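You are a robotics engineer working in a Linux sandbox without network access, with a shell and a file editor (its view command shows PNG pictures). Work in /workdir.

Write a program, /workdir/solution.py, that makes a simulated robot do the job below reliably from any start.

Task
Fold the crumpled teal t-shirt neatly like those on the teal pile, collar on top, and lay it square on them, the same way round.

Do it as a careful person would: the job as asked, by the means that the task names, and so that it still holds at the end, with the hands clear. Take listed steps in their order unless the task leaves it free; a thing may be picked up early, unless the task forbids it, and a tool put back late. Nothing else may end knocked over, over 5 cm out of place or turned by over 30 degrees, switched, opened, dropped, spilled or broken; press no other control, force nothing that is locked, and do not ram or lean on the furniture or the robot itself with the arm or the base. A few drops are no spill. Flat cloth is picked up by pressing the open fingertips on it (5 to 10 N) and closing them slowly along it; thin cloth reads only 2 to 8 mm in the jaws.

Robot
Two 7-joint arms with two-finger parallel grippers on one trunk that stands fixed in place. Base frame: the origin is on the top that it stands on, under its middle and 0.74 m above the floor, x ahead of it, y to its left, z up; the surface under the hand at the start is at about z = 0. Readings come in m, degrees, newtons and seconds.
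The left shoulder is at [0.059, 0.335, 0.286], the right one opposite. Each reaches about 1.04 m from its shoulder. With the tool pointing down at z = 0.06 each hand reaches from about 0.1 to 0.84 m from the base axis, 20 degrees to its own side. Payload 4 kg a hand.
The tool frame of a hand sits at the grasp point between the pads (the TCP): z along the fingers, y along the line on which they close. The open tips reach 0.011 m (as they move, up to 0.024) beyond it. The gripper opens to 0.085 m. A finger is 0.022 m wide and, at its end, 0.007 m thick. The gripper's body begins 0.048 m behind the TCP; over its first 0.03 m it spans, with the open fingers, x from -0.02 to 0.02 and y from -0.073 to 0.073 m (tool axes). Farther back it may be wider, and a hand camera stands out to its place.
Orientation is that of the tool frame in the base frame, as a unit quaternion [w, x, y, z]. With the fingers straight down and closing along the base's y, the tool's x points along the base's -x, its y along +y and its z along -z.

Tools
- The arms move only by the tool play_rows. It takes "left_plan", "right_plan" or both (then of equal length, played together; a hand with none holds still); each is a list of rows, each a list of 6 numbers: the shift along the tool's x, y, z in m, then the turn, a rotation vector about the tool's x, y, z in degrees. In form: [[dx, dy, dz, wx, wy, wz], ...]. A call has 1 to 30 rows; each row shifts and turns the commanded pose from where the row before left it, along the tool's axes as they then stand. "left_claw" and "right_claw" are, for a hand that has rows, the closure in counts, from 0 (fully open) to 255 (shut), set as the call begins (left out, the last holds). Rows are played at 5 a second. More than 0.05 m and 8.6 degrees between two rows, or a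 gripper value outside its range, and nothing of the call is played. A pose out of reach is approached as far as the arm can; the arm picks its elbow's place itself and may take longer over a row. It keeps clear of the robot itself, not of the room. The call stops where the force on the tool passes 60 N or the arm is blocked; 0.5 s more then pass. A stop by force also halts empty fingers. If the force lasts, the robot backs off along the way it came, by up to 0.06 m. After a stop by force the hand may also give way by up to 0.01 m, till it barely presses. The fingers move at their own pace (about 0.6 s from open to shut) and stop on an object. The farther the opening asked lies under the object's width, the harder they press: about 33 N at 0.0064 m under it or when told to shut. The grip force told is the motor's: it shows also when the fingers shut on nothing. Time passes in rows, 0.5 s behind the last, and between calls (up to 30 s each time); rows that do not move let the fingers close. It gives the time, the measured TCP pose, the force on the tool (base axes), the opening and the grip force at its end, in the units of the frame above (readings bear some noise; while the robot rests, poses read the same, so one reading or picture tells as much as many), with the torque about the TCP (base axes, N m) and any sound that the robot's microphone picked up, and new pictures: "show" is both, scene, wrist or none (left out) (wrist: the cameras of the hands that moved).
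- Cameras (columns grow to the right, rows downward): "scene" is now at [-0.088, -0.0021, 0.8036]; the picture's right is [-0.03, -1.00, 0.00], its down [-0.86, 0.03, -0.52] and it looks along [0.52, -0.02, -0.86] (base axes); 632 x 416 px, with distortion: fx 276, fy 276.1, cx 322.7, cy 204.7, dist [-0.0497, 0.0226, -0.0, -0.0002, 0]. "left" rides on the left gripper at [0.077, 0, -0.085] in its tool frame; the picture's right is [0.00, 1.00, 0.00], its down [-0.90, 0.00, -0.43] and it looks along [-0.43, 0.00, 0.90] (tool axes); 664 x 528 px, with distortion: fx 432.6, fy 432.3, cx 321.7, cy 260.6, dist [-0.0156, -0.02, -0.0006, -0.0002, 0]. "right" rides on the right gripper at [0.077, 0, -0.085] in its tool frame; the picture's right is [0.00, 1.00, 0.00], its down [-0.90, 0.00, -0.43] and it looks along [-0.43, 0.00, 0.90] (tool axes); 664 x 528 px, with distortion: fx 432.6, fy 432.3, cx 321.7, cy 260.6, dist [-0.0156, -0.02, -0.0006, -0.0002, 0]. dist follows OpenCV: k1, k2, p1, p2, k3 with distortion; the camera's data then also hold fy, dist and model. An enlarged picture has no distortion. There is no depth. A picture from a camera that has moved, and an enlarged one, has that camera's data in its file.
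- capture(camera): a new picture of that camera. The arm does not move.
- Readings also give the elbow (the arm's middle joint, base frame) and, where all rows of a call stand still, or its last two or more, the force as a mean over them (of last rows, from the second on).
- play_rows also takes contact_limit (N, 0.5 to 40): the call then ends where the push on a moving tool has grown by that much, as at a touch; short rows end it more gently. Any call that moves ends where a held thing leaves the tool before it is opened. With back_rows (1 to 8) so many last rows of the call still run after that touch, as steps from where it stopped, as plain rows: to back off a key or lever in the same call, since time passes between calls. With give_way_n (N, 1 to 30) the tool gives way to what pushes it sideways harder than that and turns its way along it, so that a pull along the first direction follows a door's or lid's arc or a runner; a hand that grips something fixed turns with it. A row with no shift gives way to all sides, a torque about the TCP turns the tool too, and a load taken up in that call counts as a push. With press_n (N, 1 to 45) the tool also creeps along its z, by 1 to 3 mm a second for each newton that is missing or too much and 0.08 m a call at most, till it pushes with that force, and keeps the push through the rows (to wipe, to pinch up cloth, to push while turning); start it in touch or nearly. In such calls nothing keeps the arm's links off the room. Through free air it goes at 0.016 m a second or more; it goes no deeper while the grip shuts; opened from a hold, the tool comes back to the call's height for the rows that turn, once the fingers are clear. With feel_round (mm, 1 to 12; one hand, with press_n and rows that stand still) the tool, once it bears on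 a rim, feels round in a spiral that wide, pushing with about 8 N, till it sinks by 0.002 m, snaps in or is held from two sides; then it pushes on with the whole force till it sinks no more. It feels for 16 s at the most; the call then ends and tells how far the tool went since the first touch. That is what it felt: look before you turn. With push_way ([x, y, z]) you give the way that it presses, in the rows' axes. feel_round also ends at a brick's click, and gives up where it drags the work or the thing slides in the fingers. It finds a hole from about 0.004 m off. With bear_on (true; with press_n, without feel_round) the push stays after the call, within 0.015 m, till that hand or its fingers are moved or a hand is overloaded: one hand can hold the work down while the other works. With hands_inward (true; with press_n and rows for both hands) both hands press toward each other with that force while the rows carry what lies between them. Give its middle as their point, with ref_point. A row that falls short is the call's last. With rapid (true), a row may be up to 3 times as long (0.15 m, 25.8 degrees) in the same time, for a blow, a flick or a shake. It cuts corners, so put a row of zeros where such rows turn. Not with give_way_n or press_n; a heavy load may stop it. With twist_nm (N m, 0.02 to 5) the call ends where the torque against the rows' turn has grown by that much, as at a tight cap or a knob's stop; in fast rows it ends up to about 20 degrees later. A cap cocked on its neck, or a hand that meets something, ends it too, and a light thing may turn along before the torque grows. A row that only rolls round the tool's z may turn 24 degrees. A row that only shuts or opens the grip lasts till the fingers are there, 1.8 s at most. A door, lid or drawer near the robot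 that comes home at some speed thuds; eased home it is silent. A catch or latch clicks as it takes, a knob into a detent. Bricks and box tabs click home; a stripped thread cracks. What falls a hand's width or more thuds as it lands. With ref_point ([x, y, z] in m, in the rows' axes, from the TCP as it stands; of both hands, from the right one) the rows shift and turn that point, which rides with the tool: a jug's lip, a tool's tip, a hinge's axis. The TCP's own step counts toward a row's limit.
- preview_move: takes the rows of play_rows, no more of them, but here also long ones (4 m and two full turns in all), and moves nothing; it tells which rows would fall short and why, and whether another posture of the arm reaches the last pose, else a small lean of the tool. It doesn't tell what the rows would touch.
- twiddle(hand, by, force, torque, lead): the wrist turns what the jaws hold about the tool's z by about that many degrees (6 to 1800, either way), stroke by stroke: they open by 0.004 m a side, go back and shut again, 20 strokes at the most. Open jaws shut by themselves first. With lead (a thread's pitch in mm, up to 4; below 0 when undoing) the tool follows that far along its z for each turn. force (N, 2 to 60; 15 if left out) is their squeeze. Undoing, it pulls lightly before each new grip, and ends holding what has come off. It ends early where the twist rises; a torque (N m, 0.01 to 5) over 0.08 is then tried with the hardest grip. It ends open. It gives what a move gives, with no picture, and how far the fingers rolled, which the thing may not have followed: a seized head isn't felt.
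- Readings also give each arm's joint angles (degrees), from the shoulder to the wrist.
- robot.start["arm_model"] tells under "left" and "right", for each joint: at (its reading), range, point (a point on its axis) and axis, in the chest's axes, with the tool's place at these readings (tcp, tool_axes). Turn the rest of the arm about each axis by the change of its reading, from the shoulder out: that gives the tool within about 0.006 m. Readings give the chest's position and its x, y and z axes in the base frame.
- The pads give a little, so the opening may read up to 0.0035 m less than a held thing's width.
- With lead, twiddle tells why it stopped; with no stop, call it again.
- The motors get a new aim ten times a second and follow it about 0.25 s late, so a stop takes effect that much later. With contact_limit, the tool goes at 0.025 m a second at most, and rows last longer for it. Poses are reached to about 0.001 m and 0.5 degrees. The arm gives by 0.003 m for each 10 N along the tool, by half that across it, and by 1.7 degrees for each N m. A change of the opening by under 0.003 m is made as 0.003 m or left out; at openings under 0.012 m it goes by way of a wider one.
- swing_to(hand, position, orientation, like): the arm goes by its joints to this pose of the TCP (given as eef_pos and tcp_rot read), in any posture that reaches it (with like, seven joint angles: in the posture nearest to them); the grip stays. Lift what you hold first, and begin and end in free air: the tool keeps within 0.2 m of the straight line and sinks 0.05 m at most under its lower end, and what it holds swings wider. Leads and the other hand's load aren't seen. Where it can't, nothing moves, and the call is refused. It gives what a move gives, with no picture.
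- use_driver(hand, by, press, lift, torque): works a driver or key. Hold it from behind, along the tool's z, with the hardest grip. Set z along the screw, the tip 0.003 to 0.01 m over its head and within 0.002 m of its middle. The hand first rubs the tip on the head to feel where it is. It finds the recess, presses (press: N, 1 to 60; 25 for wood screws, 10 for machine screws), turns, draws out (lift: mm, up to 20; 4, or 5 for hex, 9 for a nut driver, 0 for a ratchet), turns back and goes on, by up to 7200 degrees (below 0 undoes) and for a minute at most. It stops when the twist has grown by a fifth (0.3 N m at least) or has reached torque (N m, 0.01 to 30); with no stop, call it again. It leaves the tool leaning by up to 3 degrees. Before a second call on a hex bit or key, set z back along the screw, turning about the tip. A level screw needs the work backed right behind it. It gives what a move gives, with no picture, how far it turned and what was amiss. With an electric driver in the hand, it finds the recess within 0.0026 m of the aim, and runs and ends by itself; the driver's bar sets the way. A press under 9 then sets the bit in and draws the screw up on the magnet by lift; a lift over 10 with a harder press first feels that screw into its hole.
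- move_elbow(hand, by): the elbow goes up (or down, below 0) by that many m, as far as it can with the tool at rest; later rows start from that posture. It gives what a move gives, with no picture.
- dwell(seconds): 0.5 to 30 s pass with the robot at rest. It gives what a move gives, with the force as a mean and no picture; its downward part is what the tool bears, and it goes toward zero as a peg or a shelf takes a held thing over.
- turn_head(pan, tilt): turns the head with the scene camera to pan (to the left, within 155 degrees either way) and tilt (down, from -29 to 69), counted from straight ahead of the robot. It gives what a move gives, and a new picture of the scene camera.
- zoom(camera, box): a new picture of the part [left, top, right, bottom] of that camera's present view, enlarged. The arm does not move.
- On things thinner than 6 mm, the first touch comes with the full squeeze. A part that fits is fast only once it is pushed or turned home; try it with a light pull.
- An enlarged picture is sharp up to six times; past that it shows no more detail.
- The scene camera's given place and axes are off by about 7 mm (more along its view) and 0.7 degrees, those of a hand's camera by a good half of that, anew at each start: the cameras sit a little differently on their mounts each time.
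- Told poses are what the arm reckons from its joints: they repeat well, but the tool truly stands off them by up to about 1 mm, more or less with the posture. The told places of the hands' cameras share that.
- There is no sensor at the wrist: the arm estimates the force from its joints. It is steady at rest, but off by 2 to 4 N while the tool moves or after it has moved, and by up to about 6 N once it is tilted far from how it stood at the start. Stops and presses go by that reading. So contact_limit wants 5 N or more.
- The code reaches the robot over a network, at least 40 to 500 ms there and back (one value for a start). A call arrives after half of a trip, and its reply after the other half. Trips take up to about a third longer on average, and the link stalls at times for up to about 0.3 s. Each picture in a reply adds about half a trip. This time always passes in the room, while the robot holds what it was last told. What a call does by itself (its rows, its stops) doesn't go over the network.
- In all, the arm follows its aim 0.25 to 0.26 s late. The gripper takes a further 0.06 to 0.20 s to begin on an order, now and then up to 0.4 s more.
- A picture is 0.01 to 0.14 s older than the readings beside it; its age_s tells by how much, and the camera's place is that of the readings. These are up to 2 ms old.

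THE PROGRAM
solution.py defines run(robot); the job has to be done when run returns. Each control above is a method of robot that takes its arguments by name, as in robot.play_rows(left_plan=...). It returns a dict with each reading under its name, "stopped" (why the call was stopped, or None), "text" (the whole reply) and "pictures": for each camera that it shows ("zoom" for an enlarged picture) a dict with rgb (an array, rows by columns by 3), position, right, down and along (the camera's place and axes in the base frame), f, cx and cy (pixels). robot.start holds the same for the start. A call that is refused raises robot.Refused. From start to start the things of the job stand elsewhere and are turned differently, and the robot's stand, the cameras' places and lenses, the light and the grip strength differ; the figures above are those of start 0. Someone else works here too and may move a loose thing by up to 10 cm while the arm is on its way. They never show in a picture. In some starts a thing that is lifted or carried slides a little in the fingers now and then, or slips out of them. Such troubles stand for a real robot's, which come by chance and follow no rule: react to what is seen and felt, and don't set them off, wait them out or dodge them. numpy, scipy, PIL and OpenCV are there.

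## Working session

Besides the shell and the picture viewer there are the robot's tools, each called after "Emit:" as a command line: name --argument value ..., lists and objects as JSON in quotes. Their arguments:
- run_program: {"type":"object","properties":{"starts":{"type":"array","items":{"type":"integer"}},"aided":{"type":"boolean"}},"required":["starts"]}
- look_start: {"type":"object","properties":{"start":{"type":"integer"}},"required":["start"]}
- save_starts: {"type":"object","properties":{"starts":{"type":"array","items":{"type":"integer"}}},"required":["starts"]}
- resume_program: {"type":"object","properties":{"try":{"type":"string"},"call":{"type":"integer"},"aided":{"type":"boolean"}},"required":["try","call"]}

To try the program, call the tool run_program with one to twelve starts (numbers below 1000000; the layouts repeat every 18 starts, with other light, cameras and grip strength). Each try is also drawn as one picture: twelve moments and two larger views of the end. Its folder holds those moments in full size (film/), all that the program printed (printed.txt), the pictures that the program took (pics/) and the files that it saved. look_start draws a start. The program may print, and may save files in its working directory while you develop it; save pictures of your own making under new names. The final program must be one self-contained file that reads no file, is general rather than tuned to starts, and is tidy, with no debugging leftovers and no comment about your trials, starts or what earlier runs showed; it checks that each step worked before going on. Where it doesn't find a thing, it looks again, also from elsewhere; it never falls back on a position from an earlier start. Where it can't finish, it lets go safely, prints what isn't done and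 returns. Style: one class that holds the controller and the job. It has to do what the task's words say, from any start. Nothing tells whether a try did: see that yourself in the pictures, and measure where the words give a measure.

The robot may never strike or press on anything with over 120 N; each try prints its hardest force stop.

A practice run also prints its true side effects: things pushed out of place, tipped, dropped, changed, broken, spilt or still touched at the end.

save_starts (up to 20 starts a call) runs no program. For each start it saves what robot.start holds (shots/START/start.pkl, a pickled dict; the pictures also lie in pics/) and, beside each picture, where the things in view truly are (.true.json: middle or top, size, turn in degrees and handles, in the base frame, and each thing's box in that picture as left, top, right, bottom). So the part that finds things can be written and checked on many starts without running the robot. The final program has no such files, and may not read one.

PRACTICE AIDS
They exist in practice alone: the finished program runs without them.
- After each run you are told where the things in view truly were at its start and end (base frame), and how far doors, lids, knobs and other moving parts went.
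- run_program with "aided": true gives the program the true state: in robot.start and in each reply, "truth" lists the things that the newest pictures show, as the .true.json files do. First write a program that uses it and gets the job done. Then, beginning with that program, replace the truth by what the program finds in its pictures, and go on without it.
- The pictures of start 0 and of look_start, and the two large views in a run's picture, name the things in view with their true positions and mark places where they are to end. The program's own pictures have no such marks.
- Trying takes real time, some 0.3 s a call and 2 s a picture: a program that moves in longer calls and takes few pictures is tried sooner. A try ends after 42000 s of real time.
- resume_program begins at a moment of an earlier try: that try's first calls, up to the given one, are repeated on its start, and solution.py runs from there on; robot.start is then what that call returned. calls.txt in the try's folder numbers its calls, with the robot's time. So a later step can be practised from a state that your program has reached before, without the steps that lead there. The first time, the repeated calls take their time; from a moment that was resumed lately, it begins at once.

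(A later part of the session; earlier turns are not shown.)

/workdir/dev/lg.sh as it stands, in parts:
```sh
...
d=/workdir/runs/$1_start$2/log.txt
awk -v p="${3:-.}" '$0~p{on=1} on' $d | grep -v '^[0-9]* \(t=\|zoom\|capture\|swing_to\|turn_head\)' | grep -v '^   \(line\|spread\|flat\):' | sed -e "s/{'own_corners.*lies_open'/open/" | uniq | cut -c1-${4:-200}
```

View /workdir/pics/m.png

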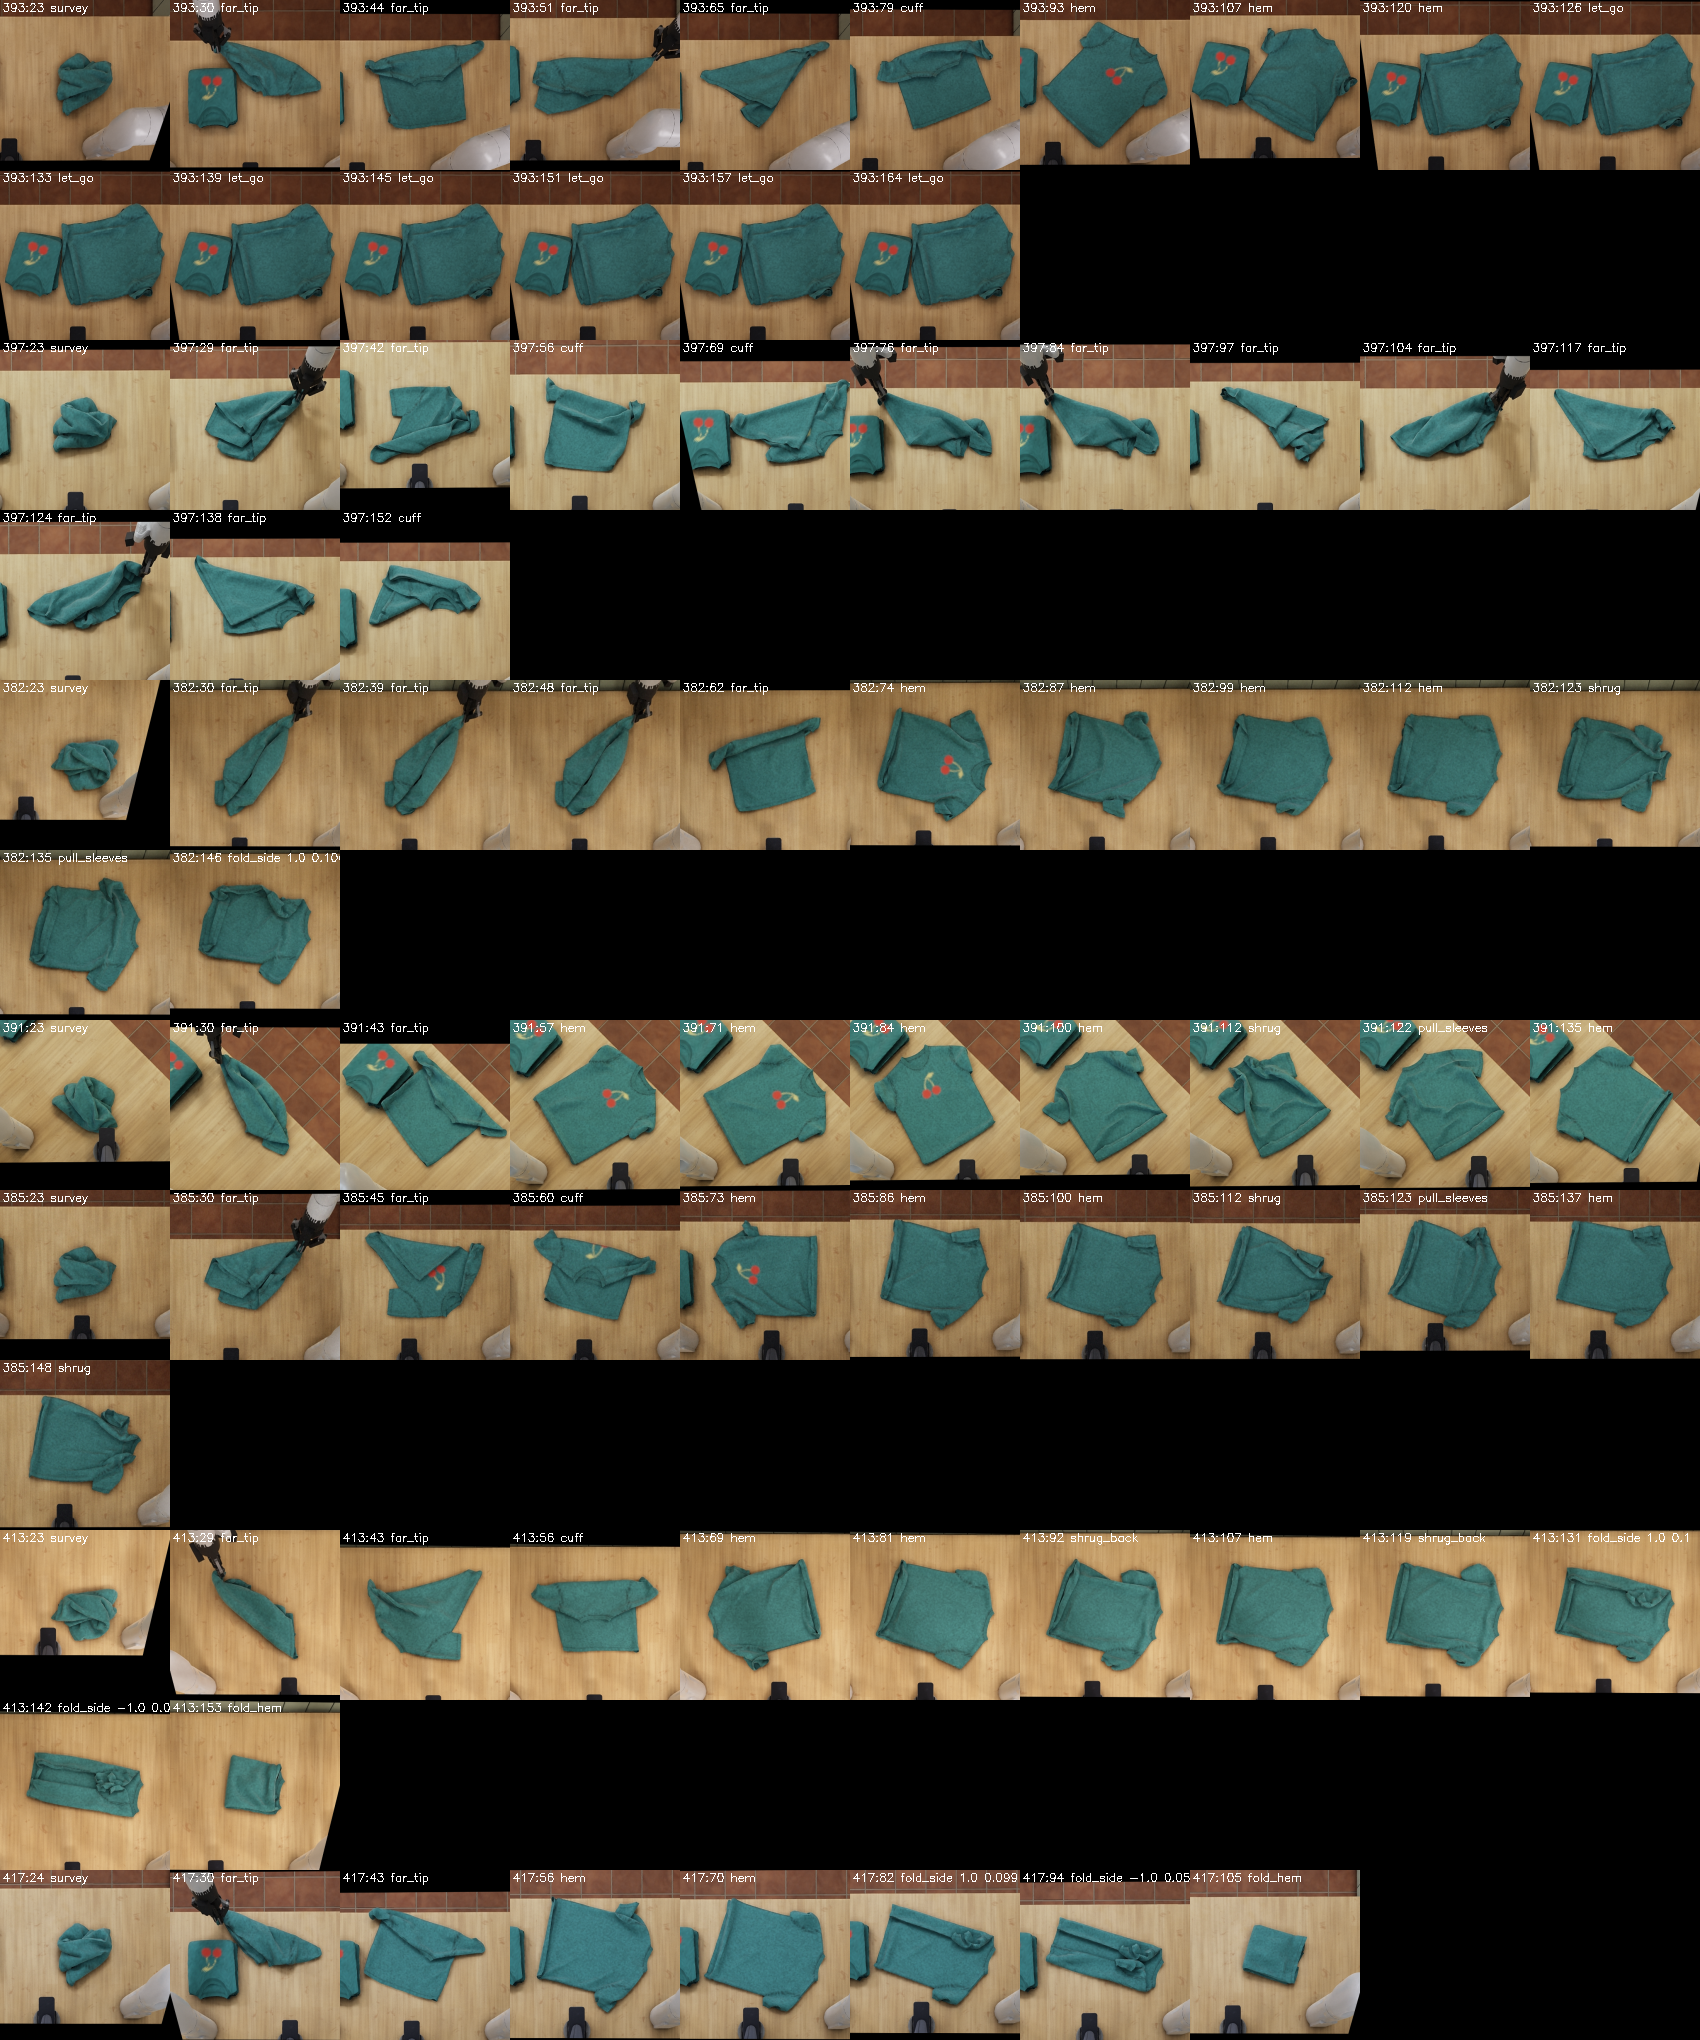

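```bash
cd /workdir/dev; grep -v '^   \(line\|spread\|flat\):' ../runs/009_start378/log.txt | sed -e "s/{'own_corners.*lies_open'/open/" -e 's/ e\[[^]]*\] j\[[^]]*\]//g' | cut -c1-210
```

```text
{'hem': (0.032, 0.014, 25), 'side': (0.036, 0.013, 30, 0.7), 'up': (0.04, 0.014, 20), 'carry': (0.045, 0.008, 20), 'uncurl': True}
== survey
1 turn_head {'pan': 0, 'tilt': 62}
2 t=6.7 w=14 n=21  l: [0.41 0.24 0.33] [-65.  -0.   0.] F[ 1.  0. -0.] o=0.085 r: [ 0.41 -0.24  0.33] [65.  0.  0.] F[-0.  0. -1.] o=0.085
3 capture {'camera': 'left'}
4 capture {'camera': 'right'}
5 t=11.7 w=29 n=14  l: [0.419 0.22  0.33 ] [ 0. 15.  0.] F[ 0. -0.  1.] o=0.085 r: [ 0.42  -0.219  0.33 ] [ 0. 15.  0.] F[-0. -0.  0.] o=0.085
6 capture {'camera': 'left'}
7 capture {'camera': 'right'}
8 t=16.7 w=44 n=14  l: [0.38 0.25 0.33] [65. -0. -0.] F[ 2. -1. -0.] o=0.085 r: [ 0.38 -0.25  0.33] [-65.   0.  -0.] F[ 2.  0. -1.] o=0.085
9 capture {'camera': 'left'}
10 capture {'camera': 'right'}
11 t=20.1 w=55 n=7  l: [0.369 0.35  0.33 ] [65. -0. -0.] F[ 1. -0.  1.] o=0.085 r: [ 0.37  -0.35   0.329] [-65.   0.   0.] F[-0.  0. -2.] o=0.085
12 swing_to {'hand': 'left', 'position': [0.37, 0.35, 0.35400000000000004], 'orientation': [0.0, 0.8433914458128857, 0.5372996083468239, 0.0], 'like': [-4, 0, 0, 98, 0, 82, -65.0]}
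13 zoom {'camera': 'scene', 'box': [169, 140, 360, 314]}
14 zoom {'camera': 'scene', 'box': [284, 140, 476, 314]}
15 capture {'camera': 'scene'}
16 t=28.9 w=78 n=7  l: [0.347 0.33  0.343] [99. -2. 17.] F[0. 0. 0.] o=0.085
17 capture {'camera': 'left'}
18 t=32.1 w=88 n=7  l: [0.35  0.404 0.344] [113.  -6.  16.] F[ 1.  0. -0.] o=0.085
19 capture {'camera': 'left'}
   pile {'centre': [0.334, 0.442], 'length': 0.221, 'width': 0.182, 'angle': 181.612, 'top': 0.038, 'mark': [0.394, 0.443], 'origin': [0.445, 0.446]} [([0.332, 0.443, 0.031], 91.0), ([0.334, 0.44, 0.01], 89.0)]
20 t=35.6 w=98 n=7  l: [0.371 0.35  0.33 ] [100.   0.   0.] F[ 3.  1. -1.] o=0.085
21 swing_to {'hand': 'left', 'position': [0.37, 0.35, 0.35400000000000004], 'orientation': [-0.0, 0.6427876096865394, 0.766044443118978, 0.0], 'like': [-4, 0, 0, 98, 0, 82, -100.0]}
   hub [0.325 0.002] 
22 zoom {'camera': 'scene', 'box': [90, 133, 278, 300]}
23 zoom {'camera': 'scene', 'box': [217, 128, 425, 316]}
   LOOK 23 at=[0.367, 0.016] area=0.034 print=0.0000 open: 0.23, 'top_z': 0.073}
== draw_out
24 t=74.4 w=365 n=15  r: [0.292 0.114 0.071] [-30.  -0.   0.] F[ 1. -1. -1.] o=0.0452
25 zoom {'camera': 'scene', 'box': [215, 120, 419, 300]}
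26 t=76.8 w=392 n=4  r: [ 0.292  0.114 -0.   ] [-30.  -0.   0.] F[-1. -2.  6.] o=0.0456
27 t=79.3 w=486 n=1  r: [0.292 0.114 0.002] [-30.   0.  -0.] F[-1. -3.  7.] o=0.0062
28 t=86.2 w=716 n=30  r: [ 0.46  -0.234  0.052] [-30.  -0.   0.] F[ 1. -0.  0.] o=0.0059
29 t=87.2 w=754 n=1  r: [ 0.475 -0.259  0.025] [-30.  -0.   0.] F[ 1. -0. -2.] o=0.0062
== take_far_tip
30 zoom {'camera': 'scene', 'box': [242, 121, 446, 301]}
   LOOK 30 at=[0.391, -0.088] area=0.060 print=0.0000 open: 0.41, 'top_z': 0.055}
31 t=92.2 w=951 n=14  l: [0.371 0.078 0.07 ] [12. -0.  0.] F[-0. -1. -0.] o=0.0335
32 zoom {'camera': 'scene', 'box': [249, 116, 450, 291]}
33 t=94.7 w=1067 n=4  l: [0.371 0.076 0.001] [12.  0. -0.] F[ 0. -0. 10.] o=0.0343
34 t=100.5 w=1304 n=1  l: [0.372 0.074 0.002] [11. -0. -1.] F[ 0. -2. 11.] o=0.0051
35 t=104.6 w=1429 n=12  l: [0.325 0.178 0.36 ] [-5. -0. -0.] F[ 1.  0. -0.] o=0.0031 r: [ 0.327 -0.174  0.36 ] [-47.  -0.   0.] F[-0. -2. -3.] o=0.0059
36 t=106.5 w=1489 n=8 stopped in row 3 (right hand): the force on the tool changed l: [0.325 0.195 0.36 ] [-5. -0. -0.] F[ 1.  1. -1.] o=0.0031 r: [ 0.327 -0.189  0.36 ] [-47.  -0.   0.] F[ 0.  0. -1.] o=0.0059
37 zoom {'camera': 'scene', 'box': [256, 136, 385, 200]}
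   front_faces_robot True
38 t=112.9 w=1708 n=20  l: [0.14  0.133 0.012] [10. -1.  9.] F[1. 0. 1.] o=0.0031 r: [ 0.234 -0.228  0.013] [-32.  -6. -10.] F[-1. -1.  0.] o=0.0059
39 t=114.4 w=1753 n=1  l: [0.14  0.133 0.012] [10. -1.  9.] F[0. 1. 1.] o=0.0351 r: [ 0.234 -0.228  0.013] [-32.  -6. -10.] F[-1. -1.  0.] o=0.0351
40 t=116.0 w=1792 n=3  l: [0.14  0.132 0.122] [10.  0.  0.] F[-0.  1. -2.] o=0.0351 r: [ 0.234 -0.228  0.123] [-32.  -3.   1.] F[ 0. -2. -1.] o=0.0351
41 t=119.9 w=1811 n=14  l: [0.371 0.35  0.331] [10.  0. -0.] F[ 0. -0. -1.] o=0.0351 r: [ 0.369 -0.351  0.331] [-32.  -0.   0.] F[-1. -0. -3.] o=0.0351
42 zoom {'camera': 'scene', 'box': [90, 133, 278, 300]}
43 zoom {'camera': 'scene', 'box': [221, 126, 428, 311]}
   LOOK 43 at=[0.299, -0.039] area=0.089 print=0.0000 open: 0.62, 'top_z': 0.045}
== spread_by_cuff
44 t=125.1 w=1826 n=13  l: [0.39  0.103 0.068] [ 8. -0.  0.] F[1. 1. 0.] o=0.0378 r: [ 0.222 -0.255  0.07 ] [ -4. -12.   1.] F[ 0.  1. -1.] o=0.0378
45 zoom {'camera': 'scene', 'box': [230, 134, 440, 327]}
46 t=128.5 w=1874 n=6  l: [0.392 0.1   0.001] [ 8.  0. -0.] F[-0.  1. 11.] o=0.0351 r: [ 0.223 -0.254  0.005] [-28. -18.  10.] F[-2.  1. 16.] o=0.0371
47 t=134.4 w=2087 n=1  l: [0.393 0.099 0.002] [ 8.  0. -0.] F[-0. -1. 13.] o=0.0051 r: [ 0.224 -0.254  0.007] [-28. -18.  10.] F[ 3.  5. 19.] o=0.0043
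48 t=138.4 w=2223 n=14  l: [0.324 0.2   0.36 ] [33. -1.  2.] F[-0. -1. -1.] o=0.0043 r: [ 0.326 -0.194  0.36 ] [-3. -3.  0.] F[-0.  0. -1.] o=0.0039
49 t=140.7 w=2305 n=6 stopped in row 4 (right hand): the force on the tool changed l: [0.325 0.22  0.359] [33. -1.  2.] F[ 1. -4. -1.] o=0.0047 r: [ 0.325 -0.214  0.359] [-3. -3.  0.] F[ 1.  3. -2.] o=0.0039
50 zoom {'camera': 'scene', 'box': [256, 136, 385, 200]}
   front_faces_robot False
51 t=146.8 w=2517 n=22  l: [0.409 0.248 0.013] [49. -0.  0.] F[ 0. -2. -0.] o=0.0043 r: [ 0.516 -0.167  0.013] [12. -0. -0.] F[-1.  4. -1.] o=0.0039
52 t=148.3 w=2568 n=1  l: [0.408 0.249 0.011] [49.  0.  1.] F[-1.  0. -0.] o=0.0343 r: [ 0.517 -0.169  0.012] [12. -0. -0.] F[ 0. -1. -1.] o=0.0347
53 t=149.7 w=2593 n=3  l: [0.408 0.248 0.123] [49.  0.  0.] F[ 0.  1. -1.] o=0.0343 r: [ 0.517 -0.168  0.123] [12. -0. -0.] F[ 2. -0. -2.] o=0.0347
54 t=152.2 w=2597 n=7  l: [0.37  0.352 0.331] [49.  0.  0.] F[ 0. -0. -0.] o=0.0343 r: [ 0.369 -0.353  0.331] [12.  0. -0.] F[-0. -0. -0.] o=0.0347
55 swing_to {'hand': 'right', 'position': [0.37, -0.35, 0.35400000000000004], 'orientation': [0.0, 0.9944788869775292, 0.10493685413587972, 0.0], 'like': [-4, 0, 0, 98, 0, 82, 12.047056940389183]}
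56 zoom {'camera': 'scene', 'box': [90, 133, 278, 300]}
57 zoom {'camera': 'scene', 'box': [218, 131, 427, 321]}
   LOOK 57 at=[0.374, -0.003] area=0.100 print=0.0000 open: 0.67, 'top_z': 0.035}
== spread_by_hem
58 t=162.8 w=2623 n=21  l: [0.203 0.092 0.07 ] [-73.  -0.   0.] F[ 1. -1.  0.] o=0.0316 r: [ 0.279 -0.159  0.07 ] [107.  -0.   0.] F[-0. -1.  0.] o=0.032
59 zoom {'camera': 'scene', 'box': [222, 119, 424, 297]}
60 t=165.2 w=2644 n=4  l: [0.204 0.092 0.001] [-73.  -0.   0.] F[-0.  2. 16.] o=0.0324 r: [ 0.279 -0.158  0.001] [107.   0.   0.] F[-0. -1. 10.] o=0.0328
61 t=171.1 w=2843 n=1  l: [0.204 0.09  0.002] [-73.   0.  -0.] F[-1. -1. 19.] o=0.0047 r: [ 0.28  -0.157  0.002] [107.   1.   0.] F[-1. -0. 13.] o=0.0039
62 t=175.0 w=2957 n=15  l: [0.326 0.134 0.465] [-87.   0.  -9.] F[-0.  1. -2.] o=0.0031 r: [ 0.324 -0.129  0.465] [90.  0.  9.] F[ 2.  0. -0.] o=0.0039
63 zoom {'camera': 'scene', 'box': [245, 98, 396, 200]}
   front_faces_robot True
64 t=182.8 w=3150 n=29  l: [0.34  0.269 0.011] [-147.    2.  -14.] F[ 0. -0.  0.] o=0.0023 r: [0.107 0.137 0.012] [ 27.   7. -11.] F[ 0. -1. -1.] o=0.0035
65 t=184.2 w=3174 n=1  l: [0.34  0.269 0.011] [-147.    2.  -14.] F[ 0.  0. -0.] o=0.0351 r: [0.107 0.136 0.012] [ 27.   7. -10.] F[ 2. -0. -2.] o=0.0343
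66 t=186.1 w=3180 n=5  l: [0.333 0.282 0.118] [-147.    5.   -9.] F[ 1. -1. -2.] o=0.0351 r: [0.1   0.149 0.12 ] [30.  5. -9.] F[ 1. -1. -1.] o=0.0343
67 t=190.6 w=3189 n=18  l: [0.37  0.349 0.33 ] [-100.   -0.   -0.] F[ 1. -1. -2.] o=0.0351 r: [ 0.369 -0.35   0.33 ] [30.  0.  0.] F[-0. -1. -3.] o=0.0343
68 swing_to {'hand': 'left', 'position': [0.37, 0.35, 0.35400000000000004], 'orientation': [0.0, -0.6427876096865395, 0.7660444431189779, -0.0], 'like': [-4, 0, 0, 98, 0, 82, 100.0]}
69 zoom {'camera': 'scene', 'box': [90, 133, 278, 300]}
70 zoom {'camera': 'scene', 'box': [211, 128, 418, 315]}
   LOOK 70 at=[0.312, 0.035] area=0.131 print=0.0000 open: 0.88, 'top_z': 0.036}
   FRAME o=[0.216 0.215] a=-62.9 L=0.416 W=0.314 neck=0.014 res=2.3 left=[157. 157. 160. 204. 152.] right=[154. 157. 159. 189. 141.] out=[48, 37] drop=[19. 16.]
   folding cost 2.9367588831104054
== shrug
71 t=205.9 w=3225 n=28  l: [ 0.51  -0.037  0.081] [27. -0.  0.] F[ 1.  1. -0.] o=0.0351 r: [ 0.276 -0.166  0.08 ] [-153.   -0.   -0.] F[-1.  1. -1.] o=0.0343
72 zoom {'camera': 'scene', 'box': [206, 131, 415, 322]}
73 t=208.8 w=3265 n=4  l: [ 0.51  -0.038  0.001] [27. -0.  0.] F[1. 1. 7.] o=0.0328 r: [ 0.276 -0.165  0.   ] [-153.   -0.    1.] F[-2.  0. 14.] o=0.0339
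74 t=214.7 w=3494 n=1  l: [ 0.511 -0.038  0.002] [27. -0. -0.] F[-1.  2.  8.] o=0.0055 r: [ 0.277 -0.163  0.002] [-153.    0.    1.] F[-2.  4. 17.] o=0.0066
75 t=217.1 w=3571 n=8  l: [ 0.443 -0.069  0.013] [27. -3. -1.] F[ 0.  2. -0.] o=0.0031 r: [ 0.341 -0.131  0.011] [-153.   -0.    0.] F[-0. -1. -2.] o=0.0031
76 t=218.8 w=3621 n=1  l: [ 0.444 -0.069  0.013] [27. -3. -1.] F[ 0.  1. -0.] o=0.03 r: [ 0.34  -0.132  0.011] [-153.    0.    0.] F[ 0. -0. -1.] o=0.03
77 t=220.4 w=3654 n=3  l: [ 0.444 -0.069  0.123] [27. -2. -1.] F[ 2.  1. -1.] o=0.03 r: [ 0.34  -0.132  0.122] [-153.    0.    0.] F[ 1. -2. -1.] o=0.03
78 t=224.2 w=3661 n=14  l: [0.371 0.35  0.33 ] [27. -0. -0.] F[-0.  1. -1.] o=0.03 r: [ 0.37  -0.35   0.329] [100.  -0.  -0.] F[-0. -1. -3.] o=0.03
79 zoom {'camera': 'scene', 'box': [90, 133, 278, 300]}
80 zoom {'camera': 'scene', 'box': [206, 131, 415, 322]}
   LOOK 80 at=[0.31, 0.041] area=0.110 print=0.0000 open: 0.75, 'top_z': 0.037}
   FRAME o=[0.218 0.206] a=-60.0 L=0.418 W=0.300 neck=0.002 res=13.6 left=[157. 149. 123. 145.  61.] right=[154. 149. 135. 165.  97.] out=[25, 19] drop=[52. 47.]
== pull_sleeves
81 t=230.6 w=3676 n=14  l: [0.508 0.011 0.078] [-60.   0.   0.] F[ 0.  0. -0.] o=0.0339 r: [ 0.247 -0.142  0.078] [120.   0.  -0.] F[ 0. -1. -0.] o=0.0339
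82 zoom {'camera': 'scene', 'box': [204, 131, 413, 322]}
83 t=233.7 w=3719 n=4  l: [0.51  0.01  0.002] [-60.   0.  -0.] F[-0.  1.  7.] o=0.0343 r: [ 0.249 -0.141  0.002] [120.   1.   0.] F[ 0. -2. 10.] o=0.0343
84 t=235.6 w=3774 n=1  l: [0.509 0.008 0.003] [-60.   0.  -0.] F[-3. -1.  8.] o=0.0023 r: [ 0.25  -0.139  0.003] [120.   1.   1.] F[ 2.  0. 16.] o=0.0055
85 t=239.0 w=3904 n=9  l: [0.554 0.056 0.008] [-60. -14. -14.] F[ 0.  0. -2.] o=0.0023 r: [ 0.185 -0.157  0.009] [123.  14. -17.] F[ 2. -1.  0.] o=0.0043
86 t=240.4 w=3969 n=1  l: [0.554 0.056 0.008] [-60. -14. -14.] F[ 0.  0. -2.] o=0.0293 r: [ 0.185 -0.157  0.009] [123.  14. -17.] F[ 1. -1. -0.] o=0.0296
87 t=242.2 w=4023 n=4  l: [0.561 0.064 0.116] [-60.  -5.  -6.] F[ 2.  2. -2.] o=0.0293 r: [ 0.173 -0.161  0.117] [120.   0.  -3.] F[ 1. -1. -1.] o=0.0296
88 t=245.9 w=4033 n=14  l: [0.37  0.349 0.33 ] [-60.   0.   0.] F[ 0. -0. -2.] o=0.0293 r: [ 0.37  -0.351  0.331] [100.   0.   0.] F[-0. -1. -1.] o=0.0296
89 swing_to {'hand': 'left', 'position': [0.37, 0.35, 0.35400000000000004], 'orientation': [0.0, 0.8658962849444143, -0.5002235737342471, 0.0], 'like': [-4, 0, 0, 98, 0, 82, 60.029585243708325]}
90 swing_to {'hand': 'right', 'position': [0.37, -0.35, 0.35400000000000004], 'orientation': [-0.0, 0.6427876096865394, 0.766044443118978, 0.0], 'like': [-4, 0, 0, 98, 0, 82, 100.0]}
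91 zoom {'camera': 'scene', 'box': [90, 133, 278, 300]}
92 zoom {'camera': 'scene', 'box': [204, 131, 413, 322]}
   LOOK 92 at=[0.317, 0.025] area=0.139 print=0.0000 open: 0.93, 'top_z': 0.027}
   FRAME o=[0.218 0.207] a=-63.2 L=0.418 W=0.315 neck=0.012 res=2.1 left=[158. 158. 162. 245. 158.] right=[155. 158. 162. 209. 162.] out=[86, 48] drop=[15. 15.]
   folding cost 3.8949356829993222
== fold_side 1.0 0.103
93 t=259.1 w=4073 n=14  l: [0.353 0.257 0.082] [-63.  -0.  -0.] F[ 1.  0. -1.] o=0.0351 r: [0.561 0.047 0.083] [116.   0.   0.] F[-1.  2. -1.] o=0.0355
94 zoom {'camera': 'scene', 'box': [210, 130, 418, 319]}
95 t=261.5 w=4102 n=4  l: [0.351 0.257 0.001] [-63.  -1.  -0.] F[-2.  2. 13.] o=0.0363 r: [0.561 0.047 0.001] [116.   0.   0.] F[ 0. -3.  3.] o=0.0355
96 t=263.0 w=4194 n=1  l: [0.352 0.257 0.003] [-63.  -0.  -1.] F[-4. -0. 18.] o=0.0027 r: [0.561 0.048 0.002] [117.   0.   0.] F[-1. -2.  6.] o=0.0023
97 t=267.8 w=4400 n=15  l: [0.302 0.231 0.013] [-66.  17.  22.] F[ 0. -0.  1.] o=0.0023 r: [ 0.353 -0.056  0.013] [117.  25.   9.] F[-1. -0.  2.] o=0.0023
98 t=269.2 w=4458 n=1  l: [0.303 0.231 0.013] [-66.  17.  22.] F[1. 0. 1.] o=0.0296 r: [ 0.353 -0.056  0.012] [117.  25.   9.] F[-0.  0.  2.] o=0.0293
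99 t=271.2 w=4507 n=4  l: [0.288 0.223 0.119] [-63.  10.   7.] F[ 1. -1. -1.] o=0.0296 r: [ 0.337 -0.065  0.118] [117.  11.   6.] F[-2. -1. -2.] o=0.0296
100 t=274.9 w=4516 n=14  l: [0.37  0.35  0.331] [-63.  -0.  -0.] F[ 1.  1. -2.] o=0.0296 r: [ 0.37  -0.351  0.331] [100.   0.   0.] F[ 0. -1. -0.] o=0.0296
101 swing_to {'hand': 'left', 'position': [0.37, 0.35, 0.35400000000000004], 'orientation': [0.0, 0.8518179469214819, -0.5238379380137254, 0.0], 'like': [-4, 0, 0, 98, 0, 82, 63.18009341702668]}
102 swing_to {'hand': 'right', 'position': [0.37, -0.35, 0.35400000000000004], 'orientation': [-0.0, 0.6427876096865394, 0.766044443118978, 0.0], 'like': [-4, 0, 0, 98, 0, 82, 100.0]}
103 zoom {'camera': 'scene', 'box': [90, 133, 278, 300]}
104 zoom {'camera': 'scene', 'box': [210, 130, 418, 319]}
   LOOK 104 at=[0.294, 0.02] area=0.114 print=0.0000 open: 0.77, 'top_z': 0.026}
   FRAME o=[0.206 0.213] a=-64.7 L=0.430 W=0.267 neck=0.044 res=2.5 left=[131. 134. 131. 135. 134.] right=[131. 134. 134. 181. 153.] out=[3, 55] drop=[19. 15.]
== fold_side -1.0 0.048
105 t=285.8 w=4544 n=14  l: [0.111 0.142 0.079] [-65.  -3.   8.] F[ 0.  0. -0.] o=0.0355 r: [ 0.189 -0.162  0.081] [115.   4.  -9.] F[-1. -1. -1.] o=0.0355
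106 zoom {'camera': 'scene', 'box': [210, 135, 421, 329]}
107 t=288.5 w=4589 n=4  l: [0.113 0.143 0.002] [-64.  -4.  11.] F[ 4.  3. 18.] o=0.0374 r: [ 0.191 -0.162  0.003] [112.   6. -14.] F[ 4. -3. 12.] o=0.0367
108 t=294.4 w=4828 n=1  l: [0.114 0.143 0.004] [-64.  -4.  11.] F[ 7.  4. 27.] o=0.0074 r: [ 0.191 -0.161  0.004] [112.   6. -14.] F[ 3. -0. 17.] o=0.0039
109 t=298.4 w=4979 n=15  l: [0.212 0.189 0.01 ] [-65. -27. -12.] F[ 0. -0.  0.] o=0.0035 r: [ 0.394 -0.065  0.011] [115. -27. -13.] F[-0. -2.  2.] o=0.0039
110 t=299.9 w=5041 n=1  l: [0.212 0.189 0.01 ] [-65. -27. -12.] F[ 1. -0.  1.] o=0.03 r: [ 0.394 -0.065  0.011] [115. -27. -13.] F[-1. -2.  2.] o=0.0304
111 t=301.7 w=5091 n=4  l: [0.227 0.196 0.115] [-65. -10.  -5.] F[ 0.  1. -1.] o=0.0296 r: [ 0.409 -0.058  0.117] [116. -11.  -5.] F[-1. -1.  0.] o=0.03
112 t=305.4 w=5099 n=14  l: [0.369 0.35  0.33 ] [-65.   0.   0.] F[-0. -1. -2.] o=0.0296 r: [ 0.37  -0.351  0.331] [100.   0.  -0.] F[ 0.  0. -1.] o=0.03
113 swing_to {'hand': 'right', 'position': [0.37, -0.35, 0.35400000000000004], 'orientation': [-0.0, 0.6427876096865394, 0.766044443118978, 0.0], 'like': [-4, 0, 0, 98, 0, 82, 100.0]}
114 zoom {'camera': 'scene', 'box': [90, 133, 278, 300]}
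115 zoom {'camera': 'scene', 'box': [210, 135, 421, 329]}
   LOOK 115 at=[0.331, 0.041] area=0.076 print=0.0000 open: 0.52, 'top_z': 0.036}
   FRAME o=[0.236 0.232] a=-63.3 L=0.431 W=0.178 neck=-0.002 res=2.2 left=[85. 90. 86. 90. 91.] right=[86. 90. 91. 89. 94.] out=[3, 4] drop=[17. 16.]
== fold_hem
116 t=313.5 w=5119 n=18  l: [0.299 0.25  0.085] [27.  0.  0.] F[ 0.  1. -1.] o=0.0398 r: [0.188 0.189 0.086] [-154.    0.   -0.] F[ 0. -0. -0.] o=0.0402
117 zoom {'camera': 'scene', 'box': [205, 127, 412, 314]}
118 t=315.9 w=5152 n=4  l: [0.3   0.249 0.002] [26. -3. -2.] F[ 2. -2. 12.] o=0.041 r: [0.188 0.19  0.002] [-154.    0.    0.] F[-1. -0.  8.] o=0.0406
119 t=317.4 w=5229 n=1  l: [0.303 0.248 0.004] [27. -3. -2.] F[ 3. -4. 17.] o=0.0051 r: [0.189 0.19  0.004] [-154.   -0.   -0.] F[ 2. -3. 11.] o=0.0043
120 t=322.2 w=5438 n=20  l: [ 0.463 -0.074  0.015] [27. -9. 18.] F[1. 2. 1.] o=0.0051 r: [ 0.344 -0.127  0.016] [-154.    2.   23.] F[ 0.  2. -2.] o=0.0039
121 t=323.7 w=5508 n=1  l: [ 0.463 -0.074  0.015] [27. -9. 18.] F[ 1.  1. -0.] o=0.03 r: [ 0.344 -0.127  0.016] [-154.    2.   23.] F[ 1.  0. -3.] o=0.03
122 t=325.7 w=5583 n=5  l: [ 0.469 -0.084  0.123] [27. -3.  7.] F[ 1. -1.  0.] o=0.03 r: [ 0.35  -0.138  0.124] [-166.   -4.    7.] F[ 0.  0. -3.] o=0.03
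123 t=329.6 w=5594 n=14  l: [0.37  0.35  0.329] [27.  0.  0.] F[ 2.  1. -1.] o=0.03 r: [ 0.369 -0.35   0.33 ] [100.  -0.  -0.] F[ 2.  1. -1.] o=0.03
124 swing_to {'hand': 'right', 'position': [0.37, -0.35, 0.35400000000000004], 'orientation': [-0.0, 0.6427876096865394, 0.766044443118978, 0.0], 'like': [-4, 0, 0, 98, 0, 82, 100.0]}
125 zoom {'camera': 'scene', 'box': [90, 133, 278, 300]}
126 zoom {'camera': 'scene', 'box': [205, 127, 412, 314]}
   LOOK 126 at=[0.372, -0.044] area=0.039 print=0.0000 open: 0.27, 'top_z': 0.044}
   FRAME o=[0.329 0.049] a=-65.0 L=0.214 W=0.189 neck=-0.002 res=3.0 left=[ 94.  94.  96.  94. 102.] right=[93. 94. 95. 98. 96.] out=[9, 3] drop=[21. 15.]
== put_on_pile
127 t=337.6 w=5613 n=14  l: [0.318 0.481 0.344] [-68.   6. -16.] F[ 2. -1. -2.] o=0.085
128 capture {'camera': 'left'}
   pile {'centre': [0.335, 0.442], 'length': 0.22, 'width': 0.182, 'angle': 181.373, 'top': 0.038, 'mark': [0.394, 0.443], 'origin': [0.445, 0.445]} [([0.332, 0.443, 0.031], 91.0), ([0.334, 0.44, 0.01], 89.0)]
129 t=341.4 w=5622 n=7  l: [0.369 0.351 0.331] [-68.  -0.   0.] F[ 1.  1. -1.] o=0.085
130 swing_to {'hand': 'right', 'position': [0.37, -0.35, 0.35400000000000004], 'orientation': [-0.0, 0.6440125583673334, 0.7650149179363511, 0.0], 'like': [-4, 0, 0, 98, 0, 82, 99.81663839733528]}
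131 t=348.9 w=5637 n=14  l: [0.395 0.068 0.071] [25. -6. -3.] F[ 1.  1. -0.] o=0.0452 r: [0.271 0.013 0.071] [25. 15.  7.] F[-2.  1. -1.] o=0.0452
132 zoom {'camera': 'scene', 'box': [235, 119, 437, 298]}
133 t=351.1 w=5678 n=3  l: [0.396 0.068 0.005] [25. -5. -3.] F[1. 1. 4.] o=0.0456 r: [0.271 0.013 0.007] [25. 15.  7.] F[ 0. -2.  9.] o=0.0456
134 t=352.8 w=5767 n=1  l: [0.398 0.066 0.008] [25. -5. -3.] F[ 2.  0. 10.] o=0.0086 r: [0.273 0.012 0.009] [25. 15.  7.] F[-0. -4. 13.] o=0.0062
135 t=355.8 w=5897 n=10  l: [ 0.46  -0.069  0.291] [25. -9. -1.] F[-0.  0. -2.] o=0.0074 r: [ 0.335 -0.126  0.291] [25. 16. -2.] F[ 0. -1.  0.] o=0.0059
136 t=360.6 w=6100 n=16  l: [0.194 0.506 0.289] [ 91.  -4. -12.] F[ 1. -1. -2.] o=0.007 r: [0.194 0.369 0.291] [ 92. -15.  25.] F[ 2.  0. -2.] o=0.0059
137 t=364.9 w=6296 n=17  l: [0.42  0.51  0.055] [ 91. -20.  -1.] F[-0. -0.  4.] o=0.0074 r: [0.422 0.376 0.061] [ 91. -20.  38.] F[-3.  2.  3.] o=0.0059
138 t=367.5 w=6416 n=1  l: [0.419 0.51  0.055] [ 91. -20.  -1.] F[ 2.  1. -0.] o=0.0445 r: [0.422 0.376 0.058] [ 91. -20.  38.] F[-1.  0. -1.] o=0.0449
139 t=370.0 w=6472 n=4  l: [0.431 0.511 0.163] [91. -8. -0.] F[ 0.  0. -1.] o=0.0445 r: [0.433 0.376 0.164] [91. -8. 32.] F[0. 0. 2.] o=0.0449
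140 t=376.0 w=6485 n=21  l: [0.371 0.349 0.329] [91.  0. -0.] F[ 1. -0. -1.] o=0.0445 r: [ 0.371 -0.35   0.33 ] [91.  0.  0.] F[-1. -1. -2.] o=0.0452
141 swing_to {'hand': 'left', 'position': [0.37, 0.35, 0.35400000000000004], 'orientation': [-0.0, 0.698585230836195, 0.7155268515279775, 0.0], 'like': [-4, 0, 0, 98, 0, 82, -91.37278641371407]}
== check_pile
142 t=380.7 w=6494 n=7  l: [0.35  0.404 0.344] [112.  -6.  16.] F[ 1.  2. -1.] o=0.085
143 capture {'camera': 'left'}
144 t=383.5 w=6503 n=7  l: [0.37  0.351 0.33 ] [100.   0.   0.] F[ 0.  1. -2.] o=0.085
145 swing_to {'hand': 'left', 'position': [0.37, 0.35, 0.35400000000000004], 'orientation': [-0.0, 0.6427876096865394, 0.766044443118978, 0.0], 'like': [-4, 0, 0, 98, 0, 82, -100.0]}
146 zoom {'camera': 'scene', 'box': [93, 65, 550, 415]}
   END True {'name': 'teal t-shirt', 'centre': [0.343, 0.436, 0.057], 'corners': [[0.441, 0.518, 0.069], [0.246, 0.535, 0.051], [0.232, 0.335, 0.047], [0.439, 0.353, 0.059]], 'top_z': 0.076, 'own_corners': [[0.
SAY The shirt lies folded on the pile.
```

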